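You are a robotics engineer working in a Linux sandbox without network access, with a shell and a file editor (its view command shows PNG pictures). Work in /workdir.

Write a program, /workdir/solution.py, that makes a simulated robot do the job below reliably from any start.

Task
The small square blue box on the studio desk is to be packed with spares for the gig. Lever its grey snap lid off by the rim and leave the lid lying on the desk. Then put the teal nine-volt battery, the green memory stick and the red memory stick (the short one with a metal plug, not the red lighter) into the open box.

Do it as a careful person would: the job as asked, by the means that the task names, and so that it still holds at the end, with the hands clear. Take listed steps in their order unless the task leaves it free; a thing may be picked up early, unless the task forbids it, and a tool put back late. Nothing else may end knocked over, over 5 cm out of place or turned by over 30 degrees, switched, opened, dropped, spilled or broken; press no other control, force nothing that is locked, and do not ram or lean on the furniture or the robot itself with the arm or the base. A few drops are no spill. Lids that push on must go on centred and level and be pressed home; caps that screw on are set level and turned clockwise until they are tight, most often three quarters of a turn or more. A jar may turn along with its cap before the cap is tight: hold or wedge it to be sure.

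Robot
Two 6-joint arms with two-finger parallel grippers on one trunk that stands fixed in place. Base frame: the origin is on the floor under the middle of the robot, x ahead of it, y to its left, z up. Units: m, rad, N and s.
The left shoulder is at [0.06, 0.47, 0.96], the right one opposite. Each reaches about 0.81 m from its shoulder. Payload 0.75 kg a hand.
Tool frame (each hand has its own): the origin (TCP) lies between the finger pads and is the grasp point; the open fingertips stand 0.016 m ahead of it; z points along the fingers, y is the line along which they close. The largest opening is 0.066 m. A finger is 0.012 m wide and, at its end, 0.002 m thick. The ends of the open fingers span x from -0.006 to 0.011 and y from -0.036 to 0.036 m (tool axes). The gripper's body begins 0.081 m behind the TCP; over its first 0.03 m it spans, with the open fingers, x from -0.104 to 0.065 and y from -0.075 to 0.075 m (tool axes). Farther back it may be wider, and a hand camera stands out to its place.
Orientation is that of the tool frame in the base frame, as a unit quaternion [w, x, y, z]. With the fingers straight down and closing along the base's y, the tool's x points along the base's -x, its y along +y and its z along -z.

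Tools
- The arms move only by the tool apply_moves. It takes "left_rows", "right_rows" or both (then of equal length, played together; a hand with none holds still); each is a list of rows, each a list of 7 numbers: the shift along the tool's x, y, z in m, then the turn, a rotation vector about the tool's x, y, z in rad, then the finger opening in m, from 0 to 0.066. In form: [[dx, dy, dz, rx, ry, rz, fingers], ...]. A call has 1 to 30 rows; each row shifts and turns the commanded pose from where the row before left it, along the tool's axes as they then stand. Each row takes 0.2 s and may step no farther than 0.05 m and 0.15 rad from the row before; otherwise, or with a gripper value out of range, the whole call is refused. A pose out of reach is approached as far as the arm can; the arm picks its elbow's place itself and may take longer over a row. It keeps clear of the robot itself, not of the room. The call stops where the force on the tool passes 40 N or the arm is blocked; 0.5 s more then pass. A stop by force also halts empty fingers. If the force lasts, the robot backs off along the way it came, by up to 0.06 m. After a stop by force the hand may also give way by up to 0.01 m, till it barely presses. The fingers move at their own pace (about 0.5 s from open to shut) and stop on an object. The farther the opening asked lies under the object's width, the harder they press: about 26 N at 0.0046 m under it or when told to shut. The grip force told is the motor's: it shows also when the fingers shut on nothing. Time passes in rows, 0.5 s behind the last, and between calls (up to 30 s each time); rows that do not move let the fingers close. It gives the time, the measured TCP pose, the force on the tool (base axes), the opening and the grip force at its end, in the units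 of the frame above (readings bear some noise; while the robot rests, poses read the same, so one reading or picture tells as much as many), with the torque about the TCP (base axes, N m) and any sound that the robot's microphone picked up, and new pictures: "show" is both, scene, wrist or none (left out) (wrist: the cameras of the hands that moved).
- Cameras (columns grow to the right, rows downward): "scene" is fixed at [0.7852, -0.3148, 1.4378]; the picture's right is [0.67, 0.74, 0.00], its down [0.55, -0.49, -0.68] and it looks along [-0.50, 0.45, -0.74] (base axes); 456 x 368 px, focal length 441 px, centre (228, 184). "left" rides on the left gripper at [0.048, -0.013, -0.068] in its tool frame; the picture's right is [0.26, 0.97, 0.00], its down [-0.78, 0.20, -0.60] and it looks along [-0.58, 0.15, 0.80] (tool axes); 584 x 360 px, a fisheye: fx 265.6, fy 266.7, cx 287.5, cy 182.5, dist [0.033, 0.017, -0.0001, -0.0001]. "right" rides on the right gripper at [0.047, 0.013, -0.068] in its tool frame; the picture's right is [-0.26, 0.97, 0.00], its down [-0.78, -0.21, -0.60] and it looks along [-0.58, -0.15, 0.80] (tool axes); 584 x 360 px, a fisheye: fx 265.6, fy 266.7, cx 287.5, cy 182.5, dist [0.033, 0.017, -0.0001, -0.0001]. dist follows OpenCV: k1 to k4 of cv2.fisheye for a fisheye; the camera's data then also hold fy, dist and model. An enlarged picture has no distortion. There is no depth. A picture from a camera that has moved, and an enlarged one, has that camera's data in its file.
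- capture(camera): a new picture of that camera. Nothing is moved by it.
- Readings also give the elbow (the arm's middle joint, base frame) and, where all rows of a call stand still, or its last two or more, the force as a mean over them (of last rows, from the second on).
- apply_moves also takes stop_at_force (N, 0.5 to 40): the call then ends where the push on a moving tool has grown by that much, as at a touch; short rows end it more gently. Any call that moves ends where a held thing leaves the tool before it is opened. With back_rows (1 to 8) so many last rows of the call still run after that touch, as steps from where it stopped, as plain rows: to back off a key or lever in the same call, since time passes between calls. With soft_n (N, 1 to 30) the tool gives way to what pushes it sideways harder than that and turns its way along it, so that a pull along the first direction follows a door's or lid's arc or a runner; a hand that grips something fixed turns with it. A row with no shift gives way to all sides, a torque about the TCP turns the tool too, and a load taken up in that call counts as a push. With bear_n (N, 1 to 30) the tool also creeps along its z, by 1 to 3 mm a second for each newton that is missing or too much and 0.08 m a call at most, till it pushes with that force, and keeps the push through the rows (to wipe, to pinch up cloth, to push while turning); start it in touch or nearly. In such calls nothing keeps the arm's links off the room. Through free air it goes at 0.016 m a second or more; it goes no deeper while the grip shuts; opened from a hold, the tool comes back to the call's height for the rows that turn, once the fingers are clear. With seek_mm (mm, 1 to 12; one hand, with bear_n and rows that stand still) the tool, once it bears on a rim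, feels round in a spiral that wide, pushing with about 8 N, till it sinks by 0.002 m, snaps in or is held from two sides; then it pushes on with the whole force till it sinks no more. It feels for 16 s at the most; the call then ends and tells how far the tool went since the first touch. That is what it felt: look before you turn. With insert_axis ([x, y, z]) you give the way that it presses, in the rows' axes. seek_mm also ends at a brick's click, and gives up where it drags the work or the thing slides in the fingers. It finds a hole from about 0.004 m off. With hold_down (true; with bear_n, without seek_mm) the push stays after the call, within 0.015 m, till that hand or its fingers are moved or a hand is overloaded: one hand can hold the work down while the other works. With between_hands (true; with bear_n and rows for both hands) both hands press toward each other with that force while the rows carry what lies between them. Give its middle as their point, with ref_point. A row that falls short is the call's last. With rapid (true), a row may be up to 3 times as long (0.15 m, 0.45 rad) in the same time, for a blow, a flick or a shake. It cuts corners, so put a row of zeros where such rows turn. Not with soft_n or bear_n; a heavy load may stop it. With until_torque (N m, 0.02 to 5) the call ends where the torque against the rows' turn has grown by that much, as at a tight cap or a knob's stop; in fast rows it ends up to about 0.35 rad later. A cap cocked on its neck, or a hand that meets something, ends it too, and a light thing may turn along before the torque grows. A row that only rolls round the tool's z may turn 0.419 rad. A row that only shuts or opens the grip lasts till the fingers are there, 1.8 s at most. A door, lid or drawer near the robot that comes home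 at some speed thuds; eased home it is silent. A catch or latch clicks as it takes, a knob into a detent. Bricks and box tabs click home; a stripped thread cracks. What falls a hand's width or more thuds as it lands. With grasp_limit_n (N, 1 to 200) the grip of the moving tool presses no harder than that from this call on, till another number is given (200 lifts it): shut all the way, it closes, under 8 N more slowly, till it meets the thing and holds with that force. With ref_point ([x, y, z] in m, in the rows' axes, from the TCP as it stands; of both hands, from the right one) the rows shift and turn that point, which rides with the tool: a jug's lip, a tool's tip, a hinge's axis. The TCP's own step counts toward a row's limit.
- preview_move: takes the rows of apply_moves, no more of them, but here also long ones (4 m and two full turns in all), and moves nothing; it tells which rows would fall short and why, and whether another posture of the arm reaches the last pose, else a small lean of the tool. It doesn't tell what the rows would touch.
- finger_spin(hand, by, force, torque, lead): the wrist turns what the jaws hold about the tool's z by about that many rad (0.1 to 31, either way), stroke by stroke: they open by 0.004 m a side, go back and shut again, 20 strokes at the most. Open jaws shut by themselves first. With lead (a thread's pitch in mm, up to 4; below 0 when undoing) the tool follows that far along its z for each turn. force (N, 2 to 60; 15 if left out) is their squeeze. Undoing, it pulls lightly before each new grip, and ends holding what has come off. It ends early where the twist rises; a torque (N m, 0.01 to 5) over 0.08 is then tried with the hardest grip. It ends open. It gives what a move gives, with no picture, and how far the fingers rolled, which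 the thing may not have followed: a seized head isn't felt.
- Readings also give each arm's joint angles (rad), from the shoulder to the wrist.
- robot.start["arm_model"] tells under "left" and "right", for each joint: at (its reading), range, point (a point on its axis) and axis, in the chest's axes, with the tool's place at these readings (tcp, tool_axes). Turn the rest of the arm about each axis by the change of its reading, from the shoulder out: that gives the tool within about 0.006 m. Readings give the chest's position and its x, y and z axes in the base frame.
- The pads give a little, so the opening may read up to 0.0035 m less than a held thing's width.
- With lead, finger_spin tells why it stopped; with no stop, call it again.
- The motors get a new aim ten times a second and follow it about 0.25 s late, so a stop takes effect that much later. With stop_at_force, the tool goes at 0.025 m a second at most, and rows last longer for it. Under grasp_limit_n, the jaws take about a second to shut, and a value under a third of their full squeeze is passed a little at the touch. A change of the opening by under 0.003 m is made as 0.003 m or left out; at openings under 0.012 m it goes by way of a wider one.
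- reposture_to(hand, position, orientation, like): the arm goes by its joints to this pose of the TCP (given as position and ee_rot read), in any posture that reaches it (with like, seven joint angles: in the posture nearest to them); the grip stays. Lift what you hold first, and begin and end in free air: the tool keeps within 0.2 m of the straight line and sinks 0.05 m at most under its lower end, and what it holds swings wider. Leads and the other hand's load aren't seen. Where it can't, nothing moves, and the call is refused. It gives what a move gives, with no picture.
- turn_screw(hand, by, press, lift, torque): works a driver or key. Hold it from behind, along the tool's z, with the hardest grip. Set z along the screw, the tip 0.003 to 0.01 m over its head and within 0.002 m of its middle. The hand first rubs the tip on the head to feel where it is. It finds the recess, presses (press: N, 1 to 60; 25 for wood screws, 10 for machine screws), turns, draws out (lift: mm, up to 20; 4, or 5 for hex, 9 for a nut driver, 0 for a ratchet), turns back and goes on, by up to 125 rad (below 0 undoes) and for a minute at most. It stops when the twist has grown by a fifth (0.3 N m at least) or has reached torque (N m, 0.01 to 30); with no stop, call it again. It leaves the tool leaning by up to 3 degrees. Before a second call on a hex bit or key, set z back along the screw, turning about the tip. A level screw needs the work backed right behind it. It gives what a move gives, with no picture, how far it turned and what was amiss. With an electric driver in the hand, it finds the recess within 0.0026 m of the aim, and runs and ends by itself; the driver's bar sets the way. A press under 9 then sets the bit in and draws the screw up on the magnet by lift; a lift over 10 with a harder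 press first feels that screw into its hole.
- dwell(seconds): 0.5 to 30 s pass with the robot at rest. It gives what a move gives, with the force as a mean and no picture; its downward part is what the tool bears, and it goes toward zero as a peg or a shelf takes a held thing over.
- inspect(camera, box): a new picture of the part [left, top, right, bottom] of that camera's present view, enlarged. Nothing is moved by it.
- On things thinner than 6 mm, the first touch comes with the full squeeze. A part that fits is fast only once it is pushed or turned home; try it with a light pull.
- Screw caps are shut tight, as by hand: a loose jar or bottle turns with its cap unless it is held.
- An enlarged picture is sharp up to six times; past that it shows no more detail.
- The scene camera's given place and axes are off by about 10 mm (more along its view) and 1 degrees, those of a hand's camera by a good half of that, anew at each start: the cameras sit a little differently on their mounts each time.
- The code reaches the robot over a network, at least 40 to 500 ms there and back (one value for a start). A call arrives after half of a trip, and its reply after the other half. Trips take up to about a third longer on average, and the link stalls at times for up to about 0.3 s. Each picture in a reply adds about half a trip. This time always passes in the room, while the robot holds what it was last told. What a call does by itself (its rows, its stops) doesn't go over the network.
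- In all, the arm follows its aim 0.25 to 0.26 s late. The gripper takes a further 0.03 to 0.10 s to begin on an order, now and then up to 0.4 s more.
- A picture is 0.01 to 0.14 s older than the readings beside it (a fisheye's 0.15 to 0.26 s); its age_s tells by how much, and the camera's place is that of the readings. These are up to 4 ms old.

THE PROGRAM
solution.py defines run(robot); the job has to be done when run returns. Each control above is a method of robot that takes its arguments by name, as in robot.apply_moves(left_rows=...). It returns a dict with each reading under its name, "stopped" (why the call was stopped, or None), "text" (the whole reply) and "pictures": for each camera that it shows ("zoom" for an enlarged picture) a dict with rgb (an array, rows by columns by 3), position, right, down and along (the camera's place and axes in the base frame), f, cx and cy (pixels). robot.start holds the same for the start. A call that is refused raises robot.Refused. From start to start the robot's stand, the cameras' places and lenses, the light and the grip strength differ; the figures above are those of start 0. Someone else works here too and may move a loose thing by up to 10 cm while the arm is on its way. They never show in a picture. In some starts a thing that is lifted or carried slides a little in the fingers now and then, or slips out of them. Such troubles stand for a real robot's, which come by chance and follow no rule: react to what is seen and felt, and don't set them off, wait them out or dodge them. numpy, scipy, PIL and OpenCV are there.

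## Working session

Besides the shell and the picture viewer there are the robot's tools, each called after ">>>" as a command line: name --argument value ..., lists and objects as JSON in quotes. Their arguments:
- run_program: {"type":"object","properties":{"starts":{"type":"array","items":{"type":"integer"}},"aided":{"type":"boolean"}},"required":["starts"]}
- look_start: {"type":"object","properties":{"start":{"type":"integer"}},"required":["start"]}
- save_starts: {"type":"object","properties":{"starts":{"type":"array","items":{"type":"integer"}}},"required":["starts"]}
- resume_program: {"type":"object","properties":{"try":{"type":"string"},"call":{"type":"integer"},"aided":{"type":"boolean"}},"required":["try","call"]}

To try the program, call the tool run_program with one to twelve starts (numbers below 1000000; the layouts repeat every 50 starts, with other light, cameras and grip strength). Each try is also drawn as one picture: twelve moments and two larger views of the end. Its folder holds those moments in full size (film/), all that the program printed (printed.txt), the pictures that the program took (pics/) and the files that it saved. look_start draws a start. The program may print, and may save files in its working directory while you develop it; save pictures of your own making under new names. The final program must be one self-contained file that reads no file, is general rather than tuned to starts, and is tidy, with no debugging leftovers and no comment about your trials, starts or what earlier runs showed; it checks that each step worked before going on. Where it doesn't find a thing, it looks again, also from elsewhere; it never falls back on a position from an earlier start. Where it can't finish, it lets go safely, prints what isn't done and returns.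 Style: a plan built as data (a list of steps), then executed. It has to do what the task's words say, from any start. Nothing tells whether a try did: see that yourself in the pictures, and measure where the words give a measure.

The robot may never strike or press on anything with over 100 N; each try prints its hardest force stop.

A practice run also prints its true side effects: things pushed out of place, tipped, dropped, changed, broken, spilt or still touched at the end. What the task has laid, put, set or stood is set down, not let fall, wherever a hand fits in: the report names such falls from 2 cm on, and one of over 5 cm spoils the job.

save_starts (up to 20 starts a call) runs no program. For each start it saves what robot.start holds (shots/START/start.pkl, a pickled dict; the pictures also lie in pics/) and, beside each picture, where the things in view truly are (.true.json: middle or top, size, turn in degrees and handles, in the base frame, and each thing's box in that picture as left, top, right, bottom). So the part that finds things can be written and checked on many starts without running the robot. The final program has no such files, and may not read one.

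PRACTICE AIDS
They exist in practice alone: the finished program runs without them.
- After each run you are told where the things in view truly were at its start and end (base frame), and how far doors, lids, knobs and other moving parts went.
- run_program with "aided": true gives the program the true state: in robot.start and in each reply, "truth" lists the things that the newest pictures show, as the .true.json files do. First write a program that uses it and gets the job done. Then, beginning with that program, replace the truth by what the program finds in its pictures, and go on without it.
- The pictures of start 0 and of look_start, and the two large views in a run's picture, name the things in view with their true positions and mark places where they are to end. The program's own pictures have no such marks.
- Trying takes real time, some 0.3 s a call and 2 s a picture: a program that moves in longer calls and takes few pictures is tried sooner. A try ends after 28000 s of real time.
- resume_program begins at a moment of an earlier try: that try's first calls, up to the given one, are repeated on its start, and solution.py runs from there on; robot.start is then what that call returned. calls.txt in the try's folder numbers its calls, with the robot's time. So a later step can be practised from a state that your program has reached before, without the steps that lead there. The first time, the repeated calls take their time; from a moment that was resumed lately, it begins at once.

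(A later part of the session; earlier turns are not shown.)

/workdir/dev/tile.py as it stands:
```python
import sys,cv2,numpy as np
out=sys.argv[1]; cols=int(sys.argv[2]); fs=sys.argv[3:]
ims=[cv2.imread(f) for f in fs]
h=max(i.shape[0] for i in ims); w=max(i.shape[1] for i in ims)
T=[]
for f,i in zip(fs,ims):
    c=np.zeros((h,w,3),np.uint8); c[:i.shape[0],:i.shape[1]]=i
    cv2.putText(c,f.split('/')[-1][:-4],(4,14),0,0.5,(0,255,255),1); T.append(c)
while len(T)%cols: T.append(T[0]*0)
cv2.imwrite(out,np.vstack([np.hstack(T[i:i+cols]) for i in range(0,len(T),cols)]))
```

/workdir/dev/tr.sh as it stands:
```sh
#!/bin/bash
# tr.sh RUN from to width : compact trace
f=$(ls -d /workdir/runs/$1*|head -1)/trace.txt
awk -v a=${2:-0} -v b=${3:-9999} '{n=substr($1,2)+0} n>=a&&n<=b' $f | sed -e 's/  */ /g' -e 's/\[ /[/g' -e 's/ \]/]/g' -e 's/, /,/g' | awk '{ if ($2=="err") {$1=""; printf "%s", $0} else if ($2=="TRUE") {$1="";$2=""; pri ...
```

>>> run_program --starts '[101,107,112,118,130,125,103,104,105,109]' --aided true

```text
start 101: the program ran to its end; ended at 283 s after 165 calls; force stops 0; side effects: none; picture: runs/078_start101/film.png
truly, at the start (base frame, m): ear plug box middle [0.49, 0.13, 0.771], turned -90.0 degrees; nine volt battery middle [0.53, -0.09, 0.792], turned -90.0 degrees; memory stick middle [0.476, -0.03, 0.787], turned -90.0 degrees; memory stick middle [0.566, -0.02, 0.787], turned -90.0 degrees; ear plug box lid middle [0.49, 0.13, 0.803], turned -90.0 degrees; video adapter middle [0.62, 0.165, 0.755], turned 76.0 degrees; white adapter lead middle [0.565, 0.077, 0.759]; usb plug middle [0.566, 0.07, 0.754], turned 80.0 degrees; laptop lid middle [0.526, -0.141, 0.78], turned to -0.0 degrees (shut 0.0, open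 103.0); loose usb cable middle [0.659, 0.182, 0.755]; usb plug middle [0.677, 0.316, 0.754], turned -62.0 degrees; laptop middle [0.533, -0.141, 0.761], turned -86.0 degrees; jack plug middle [0.622, 0.056, 0.754], turned 13.0 degrees
truly, at the end (base frame, m): ear plug box middle [0.492, 0.13, 0.771], turned -92.0 degrees; nine volt battery middle [0.49, 0.132, 0.762], turned -91.0 degrees; memory stick middle [0.493, 0.13, 0.783], turned -131.0 degrees; memory stick middle [0.494, 0.13, 0.775], turned -131.0 degrees; ear plug box lid middle [0.499, 0.262, 0.761], turned -117.0 degrees; laptop lid middle [0.526, -0.141, 0.78], turned to -0.0 degrees (shut 0.0, open 103.0); red keyboard octave down button middle [0.625, -0.421, 0.88], slid to -0.0 (shut 0.0, open 0.002); laptop middle [0.533, -0.141, 0.761], turned -86.0 degrees; red keyboard arp button middle [0.625, -0.451, 0.88], slid to -0.0 (shut 0.0, open 0.002); second c sharp key middle [0.535, -0.576, 0.865], turned to -0.0 degrees (shut 0.0, open 6.0); red keyboard hold button middle [0.626, -0.481, 0.88], slid to -0.0 (shut 0.0, open 0.002); second d sharp key middle [0.535, -0.599, 0.865], turned to -0.0 degrees (shut 0.0, open 6.0); white adapter lead middle [0.565, 0.077, 0.759]; video adapter middle [0.62, 0.165, 0.755], turned 76.0 degrees; usb plug middle [0.566, 0.07, 0.754], turned 80.0 degrees; loose usb cable middle [0.659, 0.182, 0.755]
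truly, parts that move: laptop lid turns from 0 (shut) to 103 (open) degrees: -0 at the start, -0 to -0 on the way, -0 at the end; kick fader slides from 0 (shut) to 80 (open) mm: -0 at the start, -0 to -0 on the way, -0 at the end; first f key turns from 0 (shut) to 4 (open) degrees: -0 at the start, -0 to -0 on the way, -0 at the end; red keyboard octave down button slides from 0 (shut) to 2 (open) mm: -0 at the start, -0 to -0 on the way, -0 at the end; red keyboard arp button slides from 0 (shut) to 2 (open) mm: -0 at the start, -0 to -0 on the way, -0 at the end; red keyboard hold button slides from 0 (shut) to 2 (open) mm: -0 at the start, -0 to -0 on the way, -0 at the end; red keyboard octave up button slides from 0 (shut) to 2 (open) mm: -0 at the start, -0 to -0 on the way, -0 at the end; snare fader slides from 0 (shut) to 80 (open) mm: -0 at the start, -0 to -0 on the way, -0 at the end
Done.

start 107: the program ran to its end; ended at 299 s after 160 calls; force stops 0; side effects: none; picture: runs/078_start107/film.png
truly, at the start (base frame, m): ear plug box middle [0.49, 0.13, 0.771], turned -90.0 degrees; nine volt battery middle [0.53, -0.09, 0.792], turned -90.0 degrees; memory stick middle [0.476, -0.03, 0.787], turned -90.0 degrees; memory stick middle [0.566, -0.02, 0.787], turned -90.0 degrees; laptop lid middle [0.526, -0.141, 0.78], turned to -0.0 degrees (shut 0.0, open 103.0); laptop middle [0.533, -0.141, 0.761], turned -86.0 degrees; ear plug box lid middle [0.49, 0.13, 0.803], turned -90.0 degrees; white adapter lead middle [0.565, 0.077, 0.759]; usb plug middle [0.566, 0.07, 0.754], turned 80.0 degrees; jack plug middle [0.622, 0.056, 0.754], turned 13.0 degrees; usb plug middle [0.674, 0.031, 0.754], turned 38.0 degrees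; video adapter middle [0.62, 0.165, 0.755], turned 76.0 degrees; kick fader middle [0.464, -0.448, 0.815], slid to -0.0 (shut 0.0, open 0.08)
truly, at the end (base frame, m): ear plug box middle [0.489, 0.131, 0.771], turned -98.0 degrees; nine volt battery middle [0.491, 0.129, 0.762], turned -99.0 degrees; memory stick middle [0.49, 0.134, 0.783], turned -149.0 degrees; memory stick middle [0.491, 0.13, 0.775], turned -136.0 degrees; ear plug box lid middle [0.494, 0.262, 0.761], turned -106.0 degrees; first f key middle [0.514, -0.474, 0.856], turned to -0.0 degrees (shut 0.0, open 4.0); first g key middle [0.51, -0.498, 0.855], turned to -0.0 degrees (shut 0.0, open 4.0); first a key middle [0.51, -0.52, 0.855], turned to -0.0 degrees (shut 0.0, open 4.0); first g sharp key middle [0.534, -0.509, 0.865], turned to -0.0 degrees (shut 0.0, open 6.0); laptop lid middle [0.526, -0.141, 0.78], turned to -0.0 degrees (shut 0.0, open 103.0); first b key middle [0.515, -0.544, 0.856], turned to -0.0 degrees (shut 0.0, open 4.0); first a sharp key middle [0.534, -0.531, 0.865], turned to -0.0 degrees (shut 0.0, open 6.0); laptop middle [0.533, -0.141, 0.761], turned -86.0 degrees; red keyboard octave down button middle [0.625, -0.421, 0.88], slid to -0.0 (shut 0.0, open 0.002); second c key middle [0.515, -0.564, 0.856], turned to -0.0 degrees (shut 0.0, open 4.0); red keyboard arp button middle [0.625, -0.451, 0.88], slid to -0.0 (shut 0.0, open 0.002)
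truly, parts that move: laptop lid turns from 0 (shut) to 103 (open) degrees: -0 at the start, -0 to -0 on the way, -0 at the end; kick fader slides from 0 (shut) to 80 (open) mm: -0 at the start, -0 to -0 on the way, -0 at the end; red keyboard octave down button slides from 0 (shut) to 2 (open) mm: -0 at the start, -0 to -0 on the way, -0 at the end; red keyboard arp button slides from 0 (shut) to 2 (open) mm: -0 at the start, -0 to -0 on the way, -0 at the end; red keyboard hold button slides from 0 (shut) to 2 (open) mm: -0 at the start, -0 to -0 on the way, -0 at the end; red keyboard octave up button slides from 0 (shut) to 2 (open) mm: -0 at the start, -0 to -0 on the way, -0 at the end; vocal fader slides from 0 (shut) to 80 (open) mm: -0 at the start, -0 to -0 on the way, -0 at the end; snare fader slides from 0 (shut) to 80 (open) mm: -0 at the start, -0 to -0 on the way, -0 at the end
put the red memory stick into the box: the red memory stick has moved
Done.

start 112: the program ran to its end; ended at 288 s after 154 calls; force stops 0; side effects: none; picture: runs/078_start112/film.png
truly, at the start (base frame, m): ear plug box middle [0.49, 0.08, 0.771], turned -90.0 degrees; nine volt battery middle [0.53, -0.14, 0.792], turned -90.0 degrees; memory stick middle [0.476, -0.08, 0.787], turned -90.0 degrees; memory stick middle [0.566, -0.07, 0.787], turned -90.0 degrees; laptop lid middle [0.526, -0.191, 0.78], turned to -0.0 degrees (shut 0.0, open 103.0); ear plug box lid middle [0.49, 0.08, 0.803], turned -90.0 degrees; laptop middle [0.533, -0.191, 0.761], turned -86.0 degrees; white adapter lead middle [0.565, 0.027, 0.759]; usb plug middle [0.566, 0.02, 0.754], turned 80.0 degrees; jack plug middle [0.622, 0.006, 0.754], turned 13.0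 degrees; usb plug middle [0.674, -0.019, 0.754], turned 38.0 degrees; video adapter middle [0.62, 0.115, 0.755], turned 76.0 degrees
truly, at the end (base frame, m): ear plug box middle [0.486, 0.074, 0.771], turned -89.0 degrees; nine volt battery middle [0.486, 0.074, 0.762], turned -167.0 degrees; memory stick middle [0.488, 0.074, 0.783], turned -126.0 degrees; memory stick middle [0.487, 0.074, 0.775], turned -127.0 degrees; ear plug box lid middle [0.494, 0.203, 0.761], turned -93.0 degrees; kick fader middle [0.464, -0.498, 0.815], slid to -0.0 (shut 0.0, open 0.08); laptop lid middle [0.526, -0.191, 0.78], turned to -0.0 degrees (shut 0.0, open 103.0); first f key middle [0.514, -0.524, 0.856], turned to -0.0 degrees (shut 0.0, open 4.0); first g key middle [0.51, -0.548, 0.855], turned to -0.0 degrees (shut 0.0, open 4.0); laptop middle [0.533, -0.191, 0.761], turned -86.0 degrees; first f sharp key middle [0.534, -0.536, 0.865], turned to -0.0 degrees (shut 0.0, open 6.0); first a key middle [0.51, -0.57, 0.855], turned to -0.0 degrees (shut 0.0, open 4.0); first g sharp key middle [0.534, -0.559, 0.865], turned to -0.0 degrees (shut 0.0, open 6.0); first a sharp key middle [0.534, -0.581, 0.865], turned to -0.0 degrees (shut 0.0, open 6.0); first b key middle [0.515, -0.594, 0.856], turned to -0.0 degrees (shut 0.0, open 4.0); second c key middle [0.515, -0.614, 0.856], turned to -0.0 degrees (shut 0.0, open 4.0)
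truly, parts that move: laptop lid turns from 0 (shut) to 103 (open) degrees: -0 at the start, -0 to -0 on the way, -0 at the end; kick fader slides from 0 (shut) to 80 (open) mm: -0 at the start, -0 to -0 on the way, -0 at the end; snare fader slides from 0 (shut) to 80 (open) mm: -0 at the start, -0 to -0 on the way, -0 at the end; first f key turns from 0 (shut) to 4 (open) degrees: -0 at the start, -0 to -0 on the way, -0 at the end; first g key turns from 0 (shut) to 4 (open) degrees: -0 at the start, -0 to -0 on the way, -0 at the end; first f sharp key turns from 0 (shut) to 6 (open) degrees: -0 at the start, -0 to -0 on the way, -0 at the end; hats fader slides from 0 (shut) to 80 (open) mm: -0 at the start, -0 to -0 on the way, -0 at the end; first a key turns from 0 (shut) to 4 (open) degrees: -0 at the start, -0 to -0 on the way, -0 at the end
put the battery into the box: the battery is not seen in the box
Done.

start 118: the program ran to its end; ended at 267 s after 160 calls; force stops 0; side effects: none; picture: runs/078_start118/film.png
truly, at the start (base frame, m): ear plug box middle [0.49, 0.08, 0.771], turned -90.0 degrees; nine volt battery middle [0.53, -0.14, 0.792], turned -90.0 degrees; memory stick middle [0.476, -0.08, 0.787], turned -90.0 degrees; memory stick middle [0.566, -0.07, 0.787], turned -90.0 degrees; ear plug box lid middle [0.49, 0.08, 0.803], turned -90.0 degrees; laptop lid middle [0.526, -0.191, 0.78], turned to -0.0 degrees (shut 0.0, open 103.0); laptop middle [0.533, -0.191, 0.761], turned -86.0 degrees; white adapter lead middle [0.565, 0.027, 0.759]; usb plug middle [0.566, 0.02, 0.754], turned 80.0 degrees; video adapter middle [0.62, 0.115, 0.755], turned 76.0 degrees; jack plug middle [0.622, 0.006, 0.754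], turned 13.0 degrees; loose usb cable middle [0.659, 0.132, 0.755]
truly, at the end (base frame, m): ear plug box middle [0.493, 0.082, 0.771], turned -84.0 degrees; nine volt battery middle [0.491, 0.082, 0.762], turned -85.0 degrees; memory stick middle [0.495, 0.082, 0.783], turned -134.0 degrees; memory stick middle [0.494, 0.081, 0.775], turned -134.0 degrees; ear plug box lid middle [0.499, 0.215, 0.761], turned -96.0 degrees; laptop lid middle [0.526, -0.191, 0.78], turned to -0.0 degrees (shut 0.0, open 103.0); first f key middle [0.514, -0.524, 0.856], turned to -0.0 degrees (shut 0.0, open 4.0); laptop middle [0.533, -0.191, 0.761], turned -86.0 degrees; first g key middle [0.51, -0.548, 0.855], turned to -0.0 degrees (shut 0.0, open 4.0); first f sharp key middle [0.534, -0.536, 0.865], turned to -0.0 degrees (shut 0.0, open 6.0); first g sharp key middle [0.534, -0.559, 0.865], turned to -0.0 degrees (shut 0.0, open 6.0); red keyboard octave down button middle [0.625, -0.471, 0.88], slid to -0.0 (shut 0.0, open 0.002); first a sharp key middle [0.534, -0.581, 0.865], turned to -0.0 degrees (shut 0.0, open 6.0); first b key middle [0.515, -0.594, 0.856], turned to -0.0 degrees (shut 0.0, open 4.0); second c key middle [0.515, -0.614, 0.856], turned to -0.0 degrees (shut 0.0, open 4.0); second c sharp key middle [0.535, -0.626, 0.865], turned to -0.0 degrees (shut 0.0, open 6.0)
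truly, parts that move: laptop lid turns from 0 (shut) to 103 (open) degrees: -0 at the start, -0 to -0 on the way, -0 at the end; bass fader slides from 0 (shut) to 80 (open) mm: -0 at the start, -0 to -0 on the way, -0 at the end; keys fader slides from 0 (shut) to 80 (open) mm: -0 at the start, -0 to -0 on the way, -0 at the end; guitar fader slides from 0 (shut) to 80 (open) mm: -0 at the start, -0 to -0 on the way, -0 at the end; kick fader slides from 0 (shut) to 80 (open) mm: -0 at the start, -0 to -0 on the way, -0 at the end; first f key turns from 0 (shut) to 4 (open) degrees: -0 at the start, -0 to -0 on the way, -0 at the end; first g key turns from 0 (shut) to 4 (open) degrees: -0 at the start, -0 to -0 on the way, -0 at the end; first f sharp key turns from 0 (shut) to 6 (open) degrees: -0 at the start, -0 to -0 on the way, -0 at the end
Done.

start 130: the program ran to its end; ended at 327 s after 179 calls; force stops 0; side effects: none; picture: runs/078_start130/film.png
truly, at the start (base frame, m): ear plug box middle [0.49, 0.13, 0.771], turned -90.0 degrees; nine volt battery middle [0.53, -0.09, 0.792], turned -90.0 degrees; memory stick middle [0.476, -0.03, 0.787], turned -90.0 degrees; memory stick middle [0.566, -0.02, 0.787], turned -90.0 degrees; ear plug box lid middle [0.49, 0.13, 0.803], turned -90.0 degrees; white adapter lead middle [0.565, 0.077, 0.759]; usb plug middle [0.566, 0.07, 0.754], turned 80.0 degrees; video adapter middle [0.62, 0.165, 0.755], turned 76.0 degrees; laptop lid middle [0.526, -0.141, 0.78], turned to -0.0 degrees (shut 0.0, open 103.0); jack plug middle [0.622, 0.056, 0.754], turned 13.0 degrees; loose usb cable middle [0.66, 0.181, 0.755]; laptop middle [0.533, -0.141, 0.761], turned -86.0 degrees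; usb plug middle [0.677, 0.315, 0.754], turned -62.0 degrees; usb plug middle [0.674, 0.031, 0.754], turned 38.0 degrees
truly, at the end (base frame, m): ear plug box middle [0.498, 0.131, 0.771], turned -82.0 degrees; nine volt battery middle [0.497, 0.132, 0.762], turned 97.0 degrees; memory stick middle [0.496, 0.134, 0.783], turned 56.0 degrees; memory stick middle [0.501, 0.132, 0.775], turned -133.0 degrees; ear plug box lid middle [0.514, 0.274, 0.761], turned -94.0 degrees; first a key middle [0.51, -0.52, 0.855], turned to -0.0 degrees (shut 0.0, open 4.0); laptop lid middle [0.526, -0.141, 0.78], turned to -0.0 degrees (shut 0.0, open 103.0); first a sharp key middle [0.534, -0.531, 0.865], turned to -0.0 degrees (shut 0.0, open 6.0); laptop middle [0.533, -0.141, 0.761], turned -86.0 degrees; red keyboard octave down button middle [0.625, -0.421, 0.88], slid to -0.0 (shut 0.0, open 0.002); second c key middle [0.515, -0.564, 0.856], turned to -0.0 degrees (shut 0.0, open 4.0); red keyboard arp button middle [0.625, -0.451, 0.88], slid to -0.0 (shut 0.0, open 0.002); second c sharp key middle [0.535, -0.576, 0.865], turned to -0.0 degrees (shut 0.0, open 6.0); red keyboard hold button middle [0.626, -0.481, 0.88], slid to -0.0 (shut 0.0, open 0.002); second d sharp key middle [0.535, -0.599, 0.865], turned to -0.0 degrees (shut 0.0, open 6.0); white adapter lead middle [0.565, 0.077, 0.759]
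truly, parts that move: laptop lid turns from 0 (shut) to 103 (open) degrees: -0 at the start, -0 to -0 on the way, -0 at the end; vocal fader slides from 0 (shut) to 80 (open) mm: -0 at the start, -0 to -0 on the way, -0 at the end; kick fader slides from 0 (shut) to 80 (open) mm: -0 at the start, -0 to -0 on the way, -0 at the end; snare fader slides from 0 (shut) to 80 (open) mm: -0 at the start, -0 to -0 on the way, -0 at the end; first f key turns from 0 (shut) to 4 (open) degrees: -0 at the start, -0 to -0 on the way, -0 at the end; first g key turns from 0 (shut) to 4 (open) degrees: -0 at the start, -0 to -0 on the way, -0 at the end; hats fader slides from 0 (shut) to 80 (open) mm: -0 at the start, -0 to -0 on the way, -0 at the end; first f sharp key turns from 0 (shut) to 6 (open) degrees: -0 at the start, -0 to -0 on the way, -0 at the end
put the red memory stick into the box: the fingers missed the red memory stick
Done.

start 125: the program ran to its end; ended at 273 s after 161 calls; force stops 0; side effects: none; picture: runs/078_start125/film.png
truly, at the start (base frame, m): ear plug box middle [0.49, 0.13, 0.771], turned -90.0 degrees; nine volt battery middle [0.53, -0.09, 0.792], turned -90.0 degrees; memory stick middle [0.476, -0.03, 0.787], turned -90.0 degrees; memory stick middle [0.566, -0.02, 0.787], turned -90.0 degrees; ear plug box lid middle [0.49, 0.13, 0.803], turned -90.0 degrees; laptop lid middle [0.526, -0.141, 0.78], turned to -0.0 degrees (shut 0.0, open 103.0); white adapter lead middle [0.565, 0.077, 0.759]; laptop middle [0.533, -0.141, 0.761], turned -86.0 degrees; usb plug middle [0.566, 0.07, 0.754], turned 80.0 degrees; video adapter middle [0.62, 0.165, 0.755], turned 76.0 degrees; jack plug middle [0.622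, 0.056, 0.754], turned 13.0 degrees
truly, at the end (base frame, m): ear plug box middle [0.495, 0.125, 0.771], turned -85.0 degrees; nine volt battery middle [0.493, 0.127, 0.762], turned -86.0 degrees; memory stick middle [0.497, 0.125, 0.783], turned -135.0 degrees; memory stick middle [0.494, 0.122, 0.775], turned -127.0 degrees; ear plug box lid middle [0.488, 0.252, 0.761], turned -91.0 degrees; first f key middle [0.514, -0.474, 0.856], turned to -0.0 degrees (shut 0.0, open 4.0); first g key middle [0.51, -0.498, 0.855], turned to -0.0 degrees (shut 0.0, open 4.0); first f sharp key middle [0.534, -0.486, 0.865], turned to -0.0 degrees (shut 0.0, open 6.0); first a key middle [0.51, -0.52, 0.855], turned to -0.0 degrees (shut 0.0, open 4.0); first g sharp key middle [0.534, -0.509, 0.865], turned to -0.0 degrees (shut 0.0, open 6.0); laptop lid middle [0.526, -0.141, 0.78], turned to -0.0 degrees (shut 0.0, open 103.0); first b key middle [0.515, -0.544, 0.856], turned to -0.0 degrees (shut 0.0, open 4.0); first a sharp key middle [0.534, -0.531, 0.865], turned to -0.0 degrees (shut 0.0, open 6.0); laptop middle [0.533, -0.141, 0.761], turned -86.0 degrees; red keyboard octave down button middle [0.625, -0.421, 0.88], slid to -0.0 (shut 0.0, open 0.002); second c key middle [0.515, -0.564, 0.856], turned to -0.0 degrees (shut 0.0, open 4.0)
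truly, parts that move: laptop lid turns from 0 (shut) to 103 (open) degrees: -0 at the start, -0 to -0 on the way, -0 at the end; first f key turns from 0 (shut) to 4 (open) degrees: -0 at the start, -0 to -0 on the way, -0 at the end; first g key turns from 0 (shut) to 4 (open) degrees: -0 at the start, -0 to -0 on the way, -0 at the end; first f sharp key turns from 0 (shut) to 6 (open) degrees: -0 at the start, -0 to -0 on the way, -0 at the end; first a key turns from 0 (shut) to 4 (open) degrees: -0 at the start, -0 to -0 on the way, -0 at the end; first g sharp key turns from 0 (shut) to 6 (open) degrees: -0 at the start, -0 to -0 on the way, -0 at the end; first b key turns from 0 (shut) to 4 (open) degrees: -0 at the start, -0 to -0 on the way, -0 at the end; first a sharp key turns from 0 (shut) to 6 (open) degrees: -0 at the start, -0 to -0 on the way, -0 at the end
put the green memory stick into the box: the green memory stick has moved
Done.

start 103: the program ran to its end; ended at 279 s after 153 calls; force stops 0; side effects: none; picture: runs/078_start103/film.png
truly, at the start (base frame, m): ear plug box middle [0.44, 0.13, 0.771], turned -90.0 degrees; nine volt battery middle [0.48, -0.09, 0.792], turned -90.0 degrees; memory stick middle [0.426, -0.03, 0.787], turned -90.0 degrees; memory stick middle [0.516, -0.02, 0.787], turned -90.0 degrees; laptop lid middle [0.476, -0.141, 0.78], turned to -0.0 degrees (shut 0.0, open 103.0); laptop middle [0.483, -0.141, 0.761], turned -86.0 degrees; ear plug box lid middle [0.44, 0.13, 0.803], turned -90.0 degrees; white adapter lead middle [0.515, 0.077, 0.759]; usb plug middle [0.516, 0.07, 0.754], turned 80.0 degrees; jack plug middle [0.572, 0.056, 0.754], turned 13.0 degrees; usb plug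 middle [0.624, 0.031, 0.754], turned 38.0 degrees; video adapter middle [0.57, 0.165, 0.755], turned 76.0 degrees; usb hub lead middle [0.678, -0.176, 0.754]; kick fader middle [0.414, -0.448, 0.815], slid to -0.0 (shut 0.0, open 0.08); loose usb cable middle [0.609, 0.182, 0.755]; usb hub middle [0.716, -0.02, 0.76], turned -78.0 degrees
truly, at the end (base frame, m): ear plug box middle [0.446, 0.125, 0.771], turned -86.0 degrees; nine volt battery middle [0.446, 0.125, 0.762], turned -85.0 degrees; memory stick middle [0.45, 0.127, 0.783], turned -128.0 degrees; memory stick middle [0.447, 0.129, 0.775], turned -134.0 degrees; snare fader middle [0.414, -0.483, 0.815], slid to -0.0 (shut 0.0, open 0.08); ear plug box lid middle [0.452, 0.248, 0.761], turned -91.0 degrees; hats fader middle [0.414, -0.517, 0.815], slid to -0.0 (shut 0.0, open 0.08); laptop lid middle [0.476, -0.141, 0.78], turned to -0.0 degrees (shut 0.0, open 103.0); bass fader middle [0.414, -0.552, 0.815], slid to -0.0 (shut 0.0, open 0.08); second c key middle [0.465, -0.564, 0.856], turned to -0.0 degrees (shut 0.0, open 4.0); laptop middle [0.483, -0.141, 0.761], turned -86.0 degrees; keys fader middle [0.414, -0.586, 0.815], slid to -0.0 (shut 0.0, open 0.08); second d key middle [0.461, -0.588, 0.855], turned to -0.0 degrees (shut 0.0, open 4.0); second e key middle [0.466, -0.612, 0.856], turned to -0.0 degrees (shut 0.0, open 4.0); guitar fader middle [0.414, -0.621, 0.815], slid to -0.0 (shut 0.0, open 0.08); video adapter middle [0.57, 0.165, 0.755], turned 76.0 degrees
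truly, parts that move: laptop lid turns from 0 (shut) to 103 (open) degrees: -0 at the start, -0 to -0 on the way, -0 at the end; kick fader slides from 0 (shut) to 80 (open) mm: -0 at the start, -0 to -0 on the way, -0 at the end; first f key turns from 0 (shut) to 4 (open) degrees: -0 at the start, -0 to -0 on the way, -0 at the end; snare fader slides from 0 (shut) to 80 (open) mm: -0 at the start, -0 to -0 on the way, -0 at the end; first g key turns from 0 (shut) to 4 (open) degrees: -0 at the start, -0 to -0 on the way, -0 at the end; first f sharp key turns from 0 (shut) to 6 (open) degrees: -0 at the start, -0 to -0 on the way, -0 at the end; hats fader slides from 0 (shut) to 80 (open) mm: -0 at the start, -0 to -0 on the way, -0 at the end; first a key turns from 0 (shut) to 4 (open) degrees: -0 at the start, -0 to -0 on the way, -0 at the end
Done.

start 104: the program ran to its end; ended at 161 s after 100 calls; force stops 0; side effects: none; picture: runs/078_start104/film.png
truly, at the start (base frame, m): ear plug box middle [0.44, 0.03, 0.771], turned -90.0 degrees; nine volt battery middle [0.48, -0.19, 0.792], turned -90.0 degrees; memory stick middle [0.426, -0.13, 0.787], turned -90.0 degrees; memory stick middle [0.516, -0.12, 0.787], turned -90.0 degrees; ear plug box lid middle [0.44, 0.03, 0.803], turned -90.0 degrees; laptop lid middle [0.476, -0.241, 0.78], turned to -0.0 degrees (shut 0.0, open 103.0); laptop middle [0.483, -0.241, 0.761], turned -86.0 degrees; white adapter lead middle [0.515, -0.023, 0.759]; usb plug middle [0.516, -0.03, 0.754], turned 80.0 degrees; jack plug middle [0.572, -0.044, 0.754], turned 13.0 degrees; video adapter middle [0.57, 0.065, 0.755], turned 76.0 degrees; loose usb cable middle [0.609, 0.082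, 0.755]; usb plug middle [0.624, -0.069, 0.754], turned 38.0 degrees; usb plug middle [0.627, 0.216, 0.754], turned -62.0 degrees
truly, at the end (base frame, m): ear plug box middle [0.436, 0.018, 0.771], turned -87.0 degrees; nine volt battery middle [0.436, 0.017, 0.762], turned -6.0 degrees; memory stick middle [0.437, 0.019, 0.783], turned -38.0 degrees; memory stick middle [0.434, 0.021, 0.775], turned -38.0 degrees; laptop lid middle [0.476, -0.241, 0.78], turned to -0.0 degrees (shut 0.0, open 103.0); laptop middle [0.483, -0.241, 0.761], turned -86.0 degrees; kick fader middle [0.414, -0.548, 0.815], slid to -0.0 (shut 0.0, open 0.08); ear plug box lid middle [0.461, 0.15, 0.761], turned -90.0 degrees; first f key middle [0.464, -0.574, 0.856], turned to -0.0 degrees (shut 0.0, open 4.0); snare fader middle [0.414, -0.583, 0.815], slid to -0.0 (shut 0.0, open 0.08); first g key middle [0.46, -0.598, 0.855], turned to -0.0 degrees (shut 0.0, open 4.0); hats fader middle [0.414, -0.617, 0.815], slid to -0.0 (shut 0.0, open 0.08); first a key middle [0.46, -0.62, 0.855], turned to -0.0 degrees (shut 0.0, open 4.0); first b key middle [0.465, -0.644, 0.856], turned to -0.0 degrees (shut 0.0, open 4.0); bass fader middle [0.414, -0.652, 0.815], slid to -0.0 (shut 0.0, open 0.08); second c key middle [0.465, -0.664, 0.856], turned to -0.0 degrees (shut 0.0, open 4.0)
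truly, parts that move: laptop lid turns from 0 (shut) to 103 (open) degrees: -0 at the start, -0 to -0 on the way, -0 at the end; kick fader slides from 0 (shut) to 80 (open) mm: -0 at the start, -0 to -0 on the way, -0 at the end; first f key turns from 0 (shut) to 4 (open) degrees: -0 at the start, -0 to -0 on the way, -0 at the end; snare fader slides from 0 (shut) to 80 (open) mm: -0 at the start, -0 to -0 on the way, -0 at the end; first f sharp key turns from 0 (shut) to 6 (open) degrees: -0 at the start, -0 to -0 on the way, -0 at the end; first g key turns from 0 (shut) to 4 (open) degrees: -0 at the start, -0 to -0 on the way, -0 at the end; first g sharp key turns from 0 (shut) to 6 (open) degrees: -0 at the start, -0 to -0 on the way, -0 at the end; hats fader slides from 0 (shut) to 80 (open) mm: -0 at the start, -0 to -0 on the way, -0 at the end
Done.

start 105: the program ran to its end; ended at 322 s after 164 calls; force stops 0; side effects: none; picture: runs/078_start105/film.png
truly, at the start (base frame, m): ear plug box middle [0.44, 0.08, 0.771], turned -90.0 degrees; nine volt battery middle [0.48, -0.14, 0.792], turned -90.0 degrees; memory stick middle [0.426, -0.08, 0.787], turned -90.0 degrees; memory stick middle [0.516, -0.07, 0.787], turned -90.0 degrees; laptop lid middle [0.476, -0.191, 0.78], turned to -0.0 degrees (shut 0.0, open 103.0); ear plug box lid middle [0.44, 0.08, 0.803], turned -90.0 degrees; laptop middle [0.483, -0.191, 0.761], turned -86.0 degrees; white adapter lead middle [0.515, 0.027, 0.759]; usb plug middle [0.516, 0.02, 0.754], turned 80.0 degrees; jack plug middle [0.572, 0.006, 0.754], turned 13.0 degrees; usb plug middle [0.624, -0.019, 0.754], turned 38.0 degrees; video adapter middle [0.57, 0.115,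 0.755], turned 76.0 degrees; loose usb cable middle [0.61, 0.131, 0.755]; usb hub lead middle [0.678, -0.226, 0.754]; kick fader middle [0.414, -0.498, 0.815], slid to -0.0 (shut 0.0, open 0.08); usb hub middle [0.716, -0.07, 0.76], turned -78.0 degrees
truly, at the end (base frame, m): ear plug box middle [0.441, 0.072, 0.771], turned -88.0 degrees; nine volt battery middle [0.441, 0.067, 0.762], turned -175.0 degrees; memory stick middle [0.441, 0.072, 0.783], turned -138.0 degrees; memory stick middle [0.443, 0.071, 0.775], turned -139.0 degrees; ear plug box lid middle [0.445, 0.2, 0.761], turned -92.0 degrees; kick fader middle [0.414, -0.498, 0.815], slid to -0.0 (shut 0.0, open 0.08); laptop lid middle [0.476, -0.191, 0.78], turned to -0.0 degrees (shut 0.0, open 103.0); first f key middle [0.464, -0.524, 0.856], turned to -0.0 degrees (shut 0.0, open 4.0); snare fader middle [0.414, -0.533, 0.815], slid to -0.0 (shut 0.0, open 0.08); laptop middle [0.483, -0.191, 0.761], turned -86.0 degrees; first g key middle [0.46, -0.548, 0.855], turned to -0.0 degrees (shut 0.0, open 4.0); first f sharp key middle [0.484, -0.536, 0.865], turned to -0.0 degrees (shut 0.0, open 6.0); hats fader middle [0.414, -0.567, 0.815], slid to -0.0 (shut 0.0, open 0.08); first g sharp key middle [0.484, -0.559, 0.865], turned to -0.0 degrees (shut 0.0, open 6.0); red keyboard octave down button middle [0.575, -0.471, 0.88], slid to -0.0 (shut 0.0, open 0.002); first a key middle [0.46, -0.57, 0.855], turned to -0.0 degrees (shut 0.0, open 4.0)
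truly, parts that move: laptop lid turns from 0 (shut) to 103 (open) degrees: -0 at the start, -0 to -0 on the way, -0 at the end; kick fader slides from 0 (shut) to 80 (open) mm: -0 at the start, -0 to -0 on the way, -0 at the end; first f key turns from 0 (shut) to 4 (open) degrees: -0 at the start, -0 to -0 on the way, -0 at the end; snare fader slides from 0 (shut) to 80 (open) mm: -0 at the start, -0 to -0 on the way, -0 at the end; first g key turns from 0 (shut) to 4 (open) degrees: -0 at the start, -0 to -0 on the way, -0 at the end; first f sharp key turns from 0 (shut) to 6 (open) degrees: -0 at the start, -0 to -0 on the way, -0 at the end; hats fader slides from 0 (shut) to 80 (open) mm: -0 at the start, -0 to -0 on the way, -0 at the end; first g sharp key turns from 0 (shut) to 6 (open) degrees: -0 at the start, -0 to -0 on the way, -0 at the end
Done.

start 109: the program ran to its end; ended at 304 s after 169 calls; force stops 0; side effects: none; picture: runs/078_start109/film.png
truly, at the start (base frame, m): ear plug box middle [0.44, 0.13, 0.771], turned -90.0 degrees; nine volt battery middle [0.48, -0.09, 0.792], turned -90.0 degrees; memory stick middle [0.426, -0.03, 0.787], turned -90.0 degrees; memory stick middle [0.516, -0.02, 0.787], turned -90.0 degrees; laptop lid middle [0.476, -0.141, 0.78], turned to -0.0 degrees (shut 0.0, open 103.0); laptop middle [0.483, -0.141, 0.761], turned -86.0 degrees; ear plug box lid middle [0.44, 0.13, 0.803], turned -90.0 degrees; usb plug middle [0.627, 0.315, 0.754], turned -62.0 degrees; white adapter lead middle [0.515, 0.077, 0.759]; video adapter middle [0.57, 0.165, 0.755], turned 76.0 degrees; usb plug middle [0.516, 0.07, 0.754], turned 80.0 degrees; loose usb cable middle [0.61, 0.181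, 0.755]; jack plug middle [0.572, 0.056, 0.754], turned 13.0 degrees; usb plug middle [0.624, 0.031, 0.754], turned 38.0 degrees; loose audio cable middle [0.702, 0.158, 0.763]; loose usb cable middle [0.703, 0.131, 0.758]
truly, at the end (base frame, m): ear plug box middle [0.437, 0.133, 0.771], turned -96.0 degrees; nine volt battery middle [0.44, 0.135, 0.762], turned -94.0 degrees; memory stick middle [0.443, 0.13, 0.783], turned -135.0 degrees; memory stick middle [0.439, 0.133, 0.775], turned -145.0 degrees; kick fader middle [0.414, -0.448, 0.815], slid to -0.0 (shut 0.0, open 0.08); ear plug box lid middle [0.438, 0.264, 0.761], turned -109.0 degrees; first f key middle [0.464, -0.474, 0.856], turned to -0.0 degrees (shut 0.0, open 4.0); snare fader middle [0.414, -0.483, 0.815], slid to -0.0 (shut 0.0, open 0.08); first g key middle [0.46, -0.498, 0.855], turned to -0.0 degrees (shut 0.0, open 4.0); first f sharp key middle [0.484, -0.486, 0.865], turned to -0.0 degrees (shut 0.0, open 6.0); hats fader middle [0.414, -0.517, 0.815], slid to -0.0 (shut 0.0, open 0.08); first a key middle [0.46, -0.52, 0.855], turned to -0.0 degrees (shut 0.0, open 4.0); first g sharp key middle [0.484, -0.509, 0.865], turned to -0.0 degrees (shut 0.0, open 6.0); laptop lid middle [0.476, -0.141, 0.78], turned to -0.0 degrees (shut 0.0, open 103.0); red keyboard octave down button middle [0.575, -0.421, 0.88], slid to -0.0 (shut 0.0, open 0.002); first a sharp key middle [0.484, -0.531, 0.865], turned to -0.0 degrees (shut 0.0, open 6.0)
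truly, parts that move: laptop lid turns from 0 (shut) to 103 (open) degrees: -0 at the start, -0 to -0 on the way, -0 at the end; kick fader slides from 0 (shut) to 80 (open) mm: -0 at the start, -0 to -0 on the way, -0 at the end; first f key turns from 0 (shut) to 4 (open) degrees: -0 at the start, -0 to -0 on the way, -0 at the end; snare fader slides from 0 (shut) to 80 (open) mm: -0 at the start, -0 to -0 on the way, -0 at the end; first g key turns from 0 (shut) to 4 (open) degrees: -0 at the start, -0 to -0 on the way, -0 at the end; first f sharp key turns from 0 (shut) to 6 (open) degrees: -0 at the start, -0 to -0 on the way, -0 at the end; hats fader slides from 0 (shut) to 80 (open) mm: -0 at the start, -0 to -0 on the way, -0 at the end; first a key turns from 0 (shut) to 4 (open) degrees: -0 at the start, -0 to -0 on the way, -0 at the end
put the green memory stick into the box: the green memory stick has moved
Done.
```

```bash
cd /workdir && python3 dev/pops.py 078; grep -n "== " runs/078_start112/trace.txt | awk '{printf "%s %s %s %s; ", $1,$3,$4,$5}' ; echo; grep inbox runs/078_start112/trace.txt | cut -c1-130;  grep -n "== " runs/078_start130/trace.txt | awk '{printf "%s %s %s %s; ", $1,$3,$4,$5}'
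```

```text
078_start118 off   6 steps 11 hl 38 (+5) hr 54 (+3) lagl [ -0  10 -15] lagr [  4 -13 -29] tilt 2 boxy [490  79]
078_start101 off   9 steps 11 hl 35 (+3) hr 54 (+4) lagl [ -1  13 -23] lagr [ 13 -10  -0] tilt 3 boxy [493 132]
078_start103 off  13 steps  9 hl 36 (+4) hr 54 (+3) lagl [ -2   9 -11] lagr [  4 -10 -12] tilt 2 boxy [441 130]
078_start125 off  14 steps  9 hl 34 (+3) hr 58 (+6) lagl [ -6  10 -19] lagr [ 3 -8 -3] tilt 6 boxy [490 131]
078_start104 off  16 steps 11 hl 36 (+5) hr 56 (+6) lagl [  2  11 -14] lagr [ 0 -8 -6] tilt 4 boxy [443  29]
078_start105 off  16 steps 11 hl 35 (+4) hr 60 (+8) lagl [ -1  11 -14] lagr [ 3 -7  4] tilt 8 boxy [440  80]
078_start112 off  17 steps 10 hl 37 (+4) hr 56 (+5) lagl [ -1  10 -15] lagr [  1  -8 -11] tilt 3 boxy [489  81]
078_start130 off  17 steps 11 hl 34 (+3) hr 52 (+2) lagl [ -3  12 -18] lagr [ 11 -12  -3] tilt 1 boxy [492 133]
078_start109 off  21 steps 12 hl 34 (+2) hr 62 (+10) lagl [ -1  13 -19] lagr [  8 -12  -4] tilt 8 boxy [442 130]
078_start107 off  22 steps 11 hl 35 (+3) hr 58 (+7) lagl [  0  12 -19] lagr [  8 -12  -7] tilt 6 boxy [491 130]
7:[3] survey  ; 26:[9] close_in  ; 44:[13] spring_snap  ; 62:[23] slide_lid  ; 63:[23] lever_up  ; 77:[28] lay_lid  ; 94:[34] survey  ; 107:[39] pass_over battery ; 108:[39] survey  ; 113:[41] pick right battery; 150:[54] let_go right ; 156:[56] pick left battery; 183:[66] lower_into_box left battery; 200:[70] let_go left ; 206:[72] look_into_box left battery; 214:[74] recover  ; 217:[75] look_into_box left battery; 231:[80] pass_over green memory; 232:[80] survey  ; 239:[83] pick right green; 276:[96] let_go right ; 282:[98] pick left green; 308:[108] lower_into_box left green; 325:[112] let_go left ; 330:[114] look_into_box left green; 337:[116] pass_over red memory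; 338:[116] survey  ; 345:[119] pick right red; 382:[132] let_go right ; 388:[134] pick left red; 414:[144] lower_into_box left red; 431:[148] let_go left ; 436:[150] look_into_box left red; 
[74]       v074_047_BATTERY inbox e0.72 c0.10 s0.96 at 479,74,762 yaw-76 lean7 d -6,8,7
[74]       v074_048_BATTERY_ON_EDGE inbox e0.73 c0.09 s0.97 at 481,75,764 yaw-78 lean9 d -4,9,9
[76]       v076_050_BATTERY inbox e0.77 c0.20 s1.00 at 495,63,742 yaw-76 lean16 d 10,-3,-10
[76]       v076_051_BATTERY_ON_EDGE inbox e0.63 c0.27 s0.98 at 484,72,755 yaw-76 lean4 d -1,6,2
[116]       v116_076_GREEN_STICK inbox e0.90 c0.96 s1.00 at 486,66,770 yaw-36 lean2 d 2,0,-2
[152]       v152_099_RED_STICK inbox e0.81 c0.92 s1.00 at 487,66,777 yaw-36 lean6 d 3,-1,-2
7:[3] survey  ; 26:[9] close_in  ; 44:[13] spring_snap  ; 66:[24] slide_lid  ; 67:[24] lever_up  ; 81:[29] lay_lid  ; 98:[35] survey  ; 112:[40] pass_over battery ; 113:[40] survey  ; 118:[42] pick right battery; 155:[55] let_go right ; 160:[57] pick left battery; 189:[69] lower_into_box left battery; 206:[73] let_go left ; 212:[75] look_into_box left battery; 228:[81] pass_over green memory; 229:[81] survey  ; 236:[84] pick right green; 270:[96] let_go right ; 275:[98] pick left green; 304:[110] lower_into_box left green; 321:[114] let_go left ; 326:[116] look_into_box left green; 333:[118] pass_over red memory; 334:[118] survey  ; 341:[121] pick left red; 360:[130] recover  ; 364:[132] look_into_box left red; 377:[137] pass_over red memory; 378:[137] survey  ; 385:[140] pick right red; 424:[155] let_go right ; 429:[157] pick left red; 456:[167] lower_into_box left red; 478:[173] let_go left ; 483:[175] look_into_box left red; 
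```

```bash
cd /workdir && dev/tr.sh 078_start130 116 140 170; R=runs/078_start112; python3 dev/tile.py viz/t.jpg 2 $R/v074_047*.jpg $R/v076_050*.jpg $R/v076_051*.jpg $R/v116_076*.jpg
```

```text
[116] l 507,135,837 lag -6,0,-24 w24.9 f0 F11 err 2,-1,-1
[116] == look_into_box left green memory stick
[117] l 508,134,870 lag -5,-1,-25 w24.9 f0 F10 err 1,-1,2
[118] l 497,144,848 lag -3,-2,-20 w62.1 f0 F33 err 2,-1,-0
 v118_073 OPEN_BOX near e0.95 c0.69 s1.00 at 505,137,749 yaw4 lean2 d -0,-1,1
 v118_074 GREEN_STICK inbox e0.75 c0.96 s1.00 at 505,139,766 yaw-46 lean4 d 5,1,-3
[118] == pass_over red memory stick
[118] == survey
[119] l 496,145,867 lag -6,1,-24 w62.1 f0 F10 err -1,1,-1
[120] l 428,171,953 lag -1,1,-13 w59.1 f0 F22 err -4,3,0
 v120_075 OPEN_BOX near e0.90 c0.83 s0.94 at 502,142,747 yaw4 lean2 d 2,4,-2
 v121_076 OPEN_BOX near e0.87 c0.84 s1.00 at 508,123,736 yaw8 lean1 d 3,-11,-13
[121] == pick left red memory stick Grip(angle=-6,pitch=56)
[122] l 406,-12,886 lag -1,3,1 w39.9 f0 F24 err -1,2,1
 v122_078 RED_STICK near e0.82 c0.69 s1.00 at 504,-25,777 yaw-4 lean8 d 30,1,3
[123] l 462,-20,844 lag -2,-1,2 w39.9 f0 F30 err -1,-1,-2
 v123_079 RED_STICK near e0.81 c0.95 s1.00 at 486,-22,784 yaw-2 lean3 d -17,3,6
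[124] l 464,-20,830 lag -1,-1,7 w39.9 f0 F5 err -0,-1,3
 v124_080 RED_STICK near e0.90 c0.95 s1.00 at 487,-22,783 yaw-2 lean4 d 0,0,-1
[125] l 471,-18,808 lag -3,1,-0 w39.9 f0 F31 err -2,3,-5
 v125_081 RED_STICK near e0.80 c0.94 s1.00 at 485,-23,783 yaw-2 lean4 d -1,-0,-0
[126] l 480,-23,805 lag -0,-2,4 w39.9 f0 F34
[127] l 481,-25,810 lag -1,1,-15 w39.9 f0 F8
[128] l 482,-25,810 lag 0,2,-15 w39.9 f0 F3 err 3,-3,8
 v129_082 RED_STICK near e0.80 c0.94 s1.00 at 485,-22,782 yaw-3 lean4 d -0,1,-1
[130] l 482,-26,811 lag 0,1,-14 w0.0 f25 F23
[130] == recover
[131] l 484,-28,815 lag 2,-2,4 w0.0 f26 F34
[132] l 486,-32,881 lag -0,1,-26 w0.0 f25 F8 err 3,-4,3
[132] == look_into_box left red memory stick
[133] l 500,139,846 lag 1,-3,-2 w62.1 f0 F9 err 5,-3,-4
 v133_083 OPEN_BOX near e0.97 c0.75 s1.00 at 503,136,749 yaw4 lean1 d -3,2,-0
 v133_084 RED_STICK inbox e0.73 c0.01 s1.00 at 504,139,770 yaw-46 lean4 d 3,1,-8
[134] l 502,138,880 lag -2,-0,-21 w62.1 f0 F10 err 2,-1,1
[135] l 303,300,990 lag 5,-2,-1 w62.1 f0 F15 err 3,1,1
 v136_085 RED_STICK wide e0.94 c0.71 s1.00 at 485,-37,768 yaw-1 lean2 d -2,-0,-0
[137] r 399,-38,947 lag -0,-2,3 w60.0 f0 F23 err 1,-1,1
 v137_086 RED_STICK wide e0.79 c0.84 s1.00 at 486,-25,787 yaw1 lean1 d -15,-2,18
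[137] == pass_over red memory stick
[137] == survey
[138] r 299,-303,985 lag -0,1,-5 w60.0 f0 F14 err -1,-3,-3
[139] l 433,165,951 lag 0,-0,0 w59.1 f0 F19 err 1,-3,-2
 v139_087 OPEN_BOX near e0.87 c0.84 s1.00 at 497,147,744 yaw4 lean4 d -4,10,-5
 v140_088 OPEN_BOX near e0.86 c0.86 s1.00 at 507,124,735 yaw10 lean2 d 1,-11,-13
[140] == pick right red memory stick Grip(angle=0,pitch=62)
```

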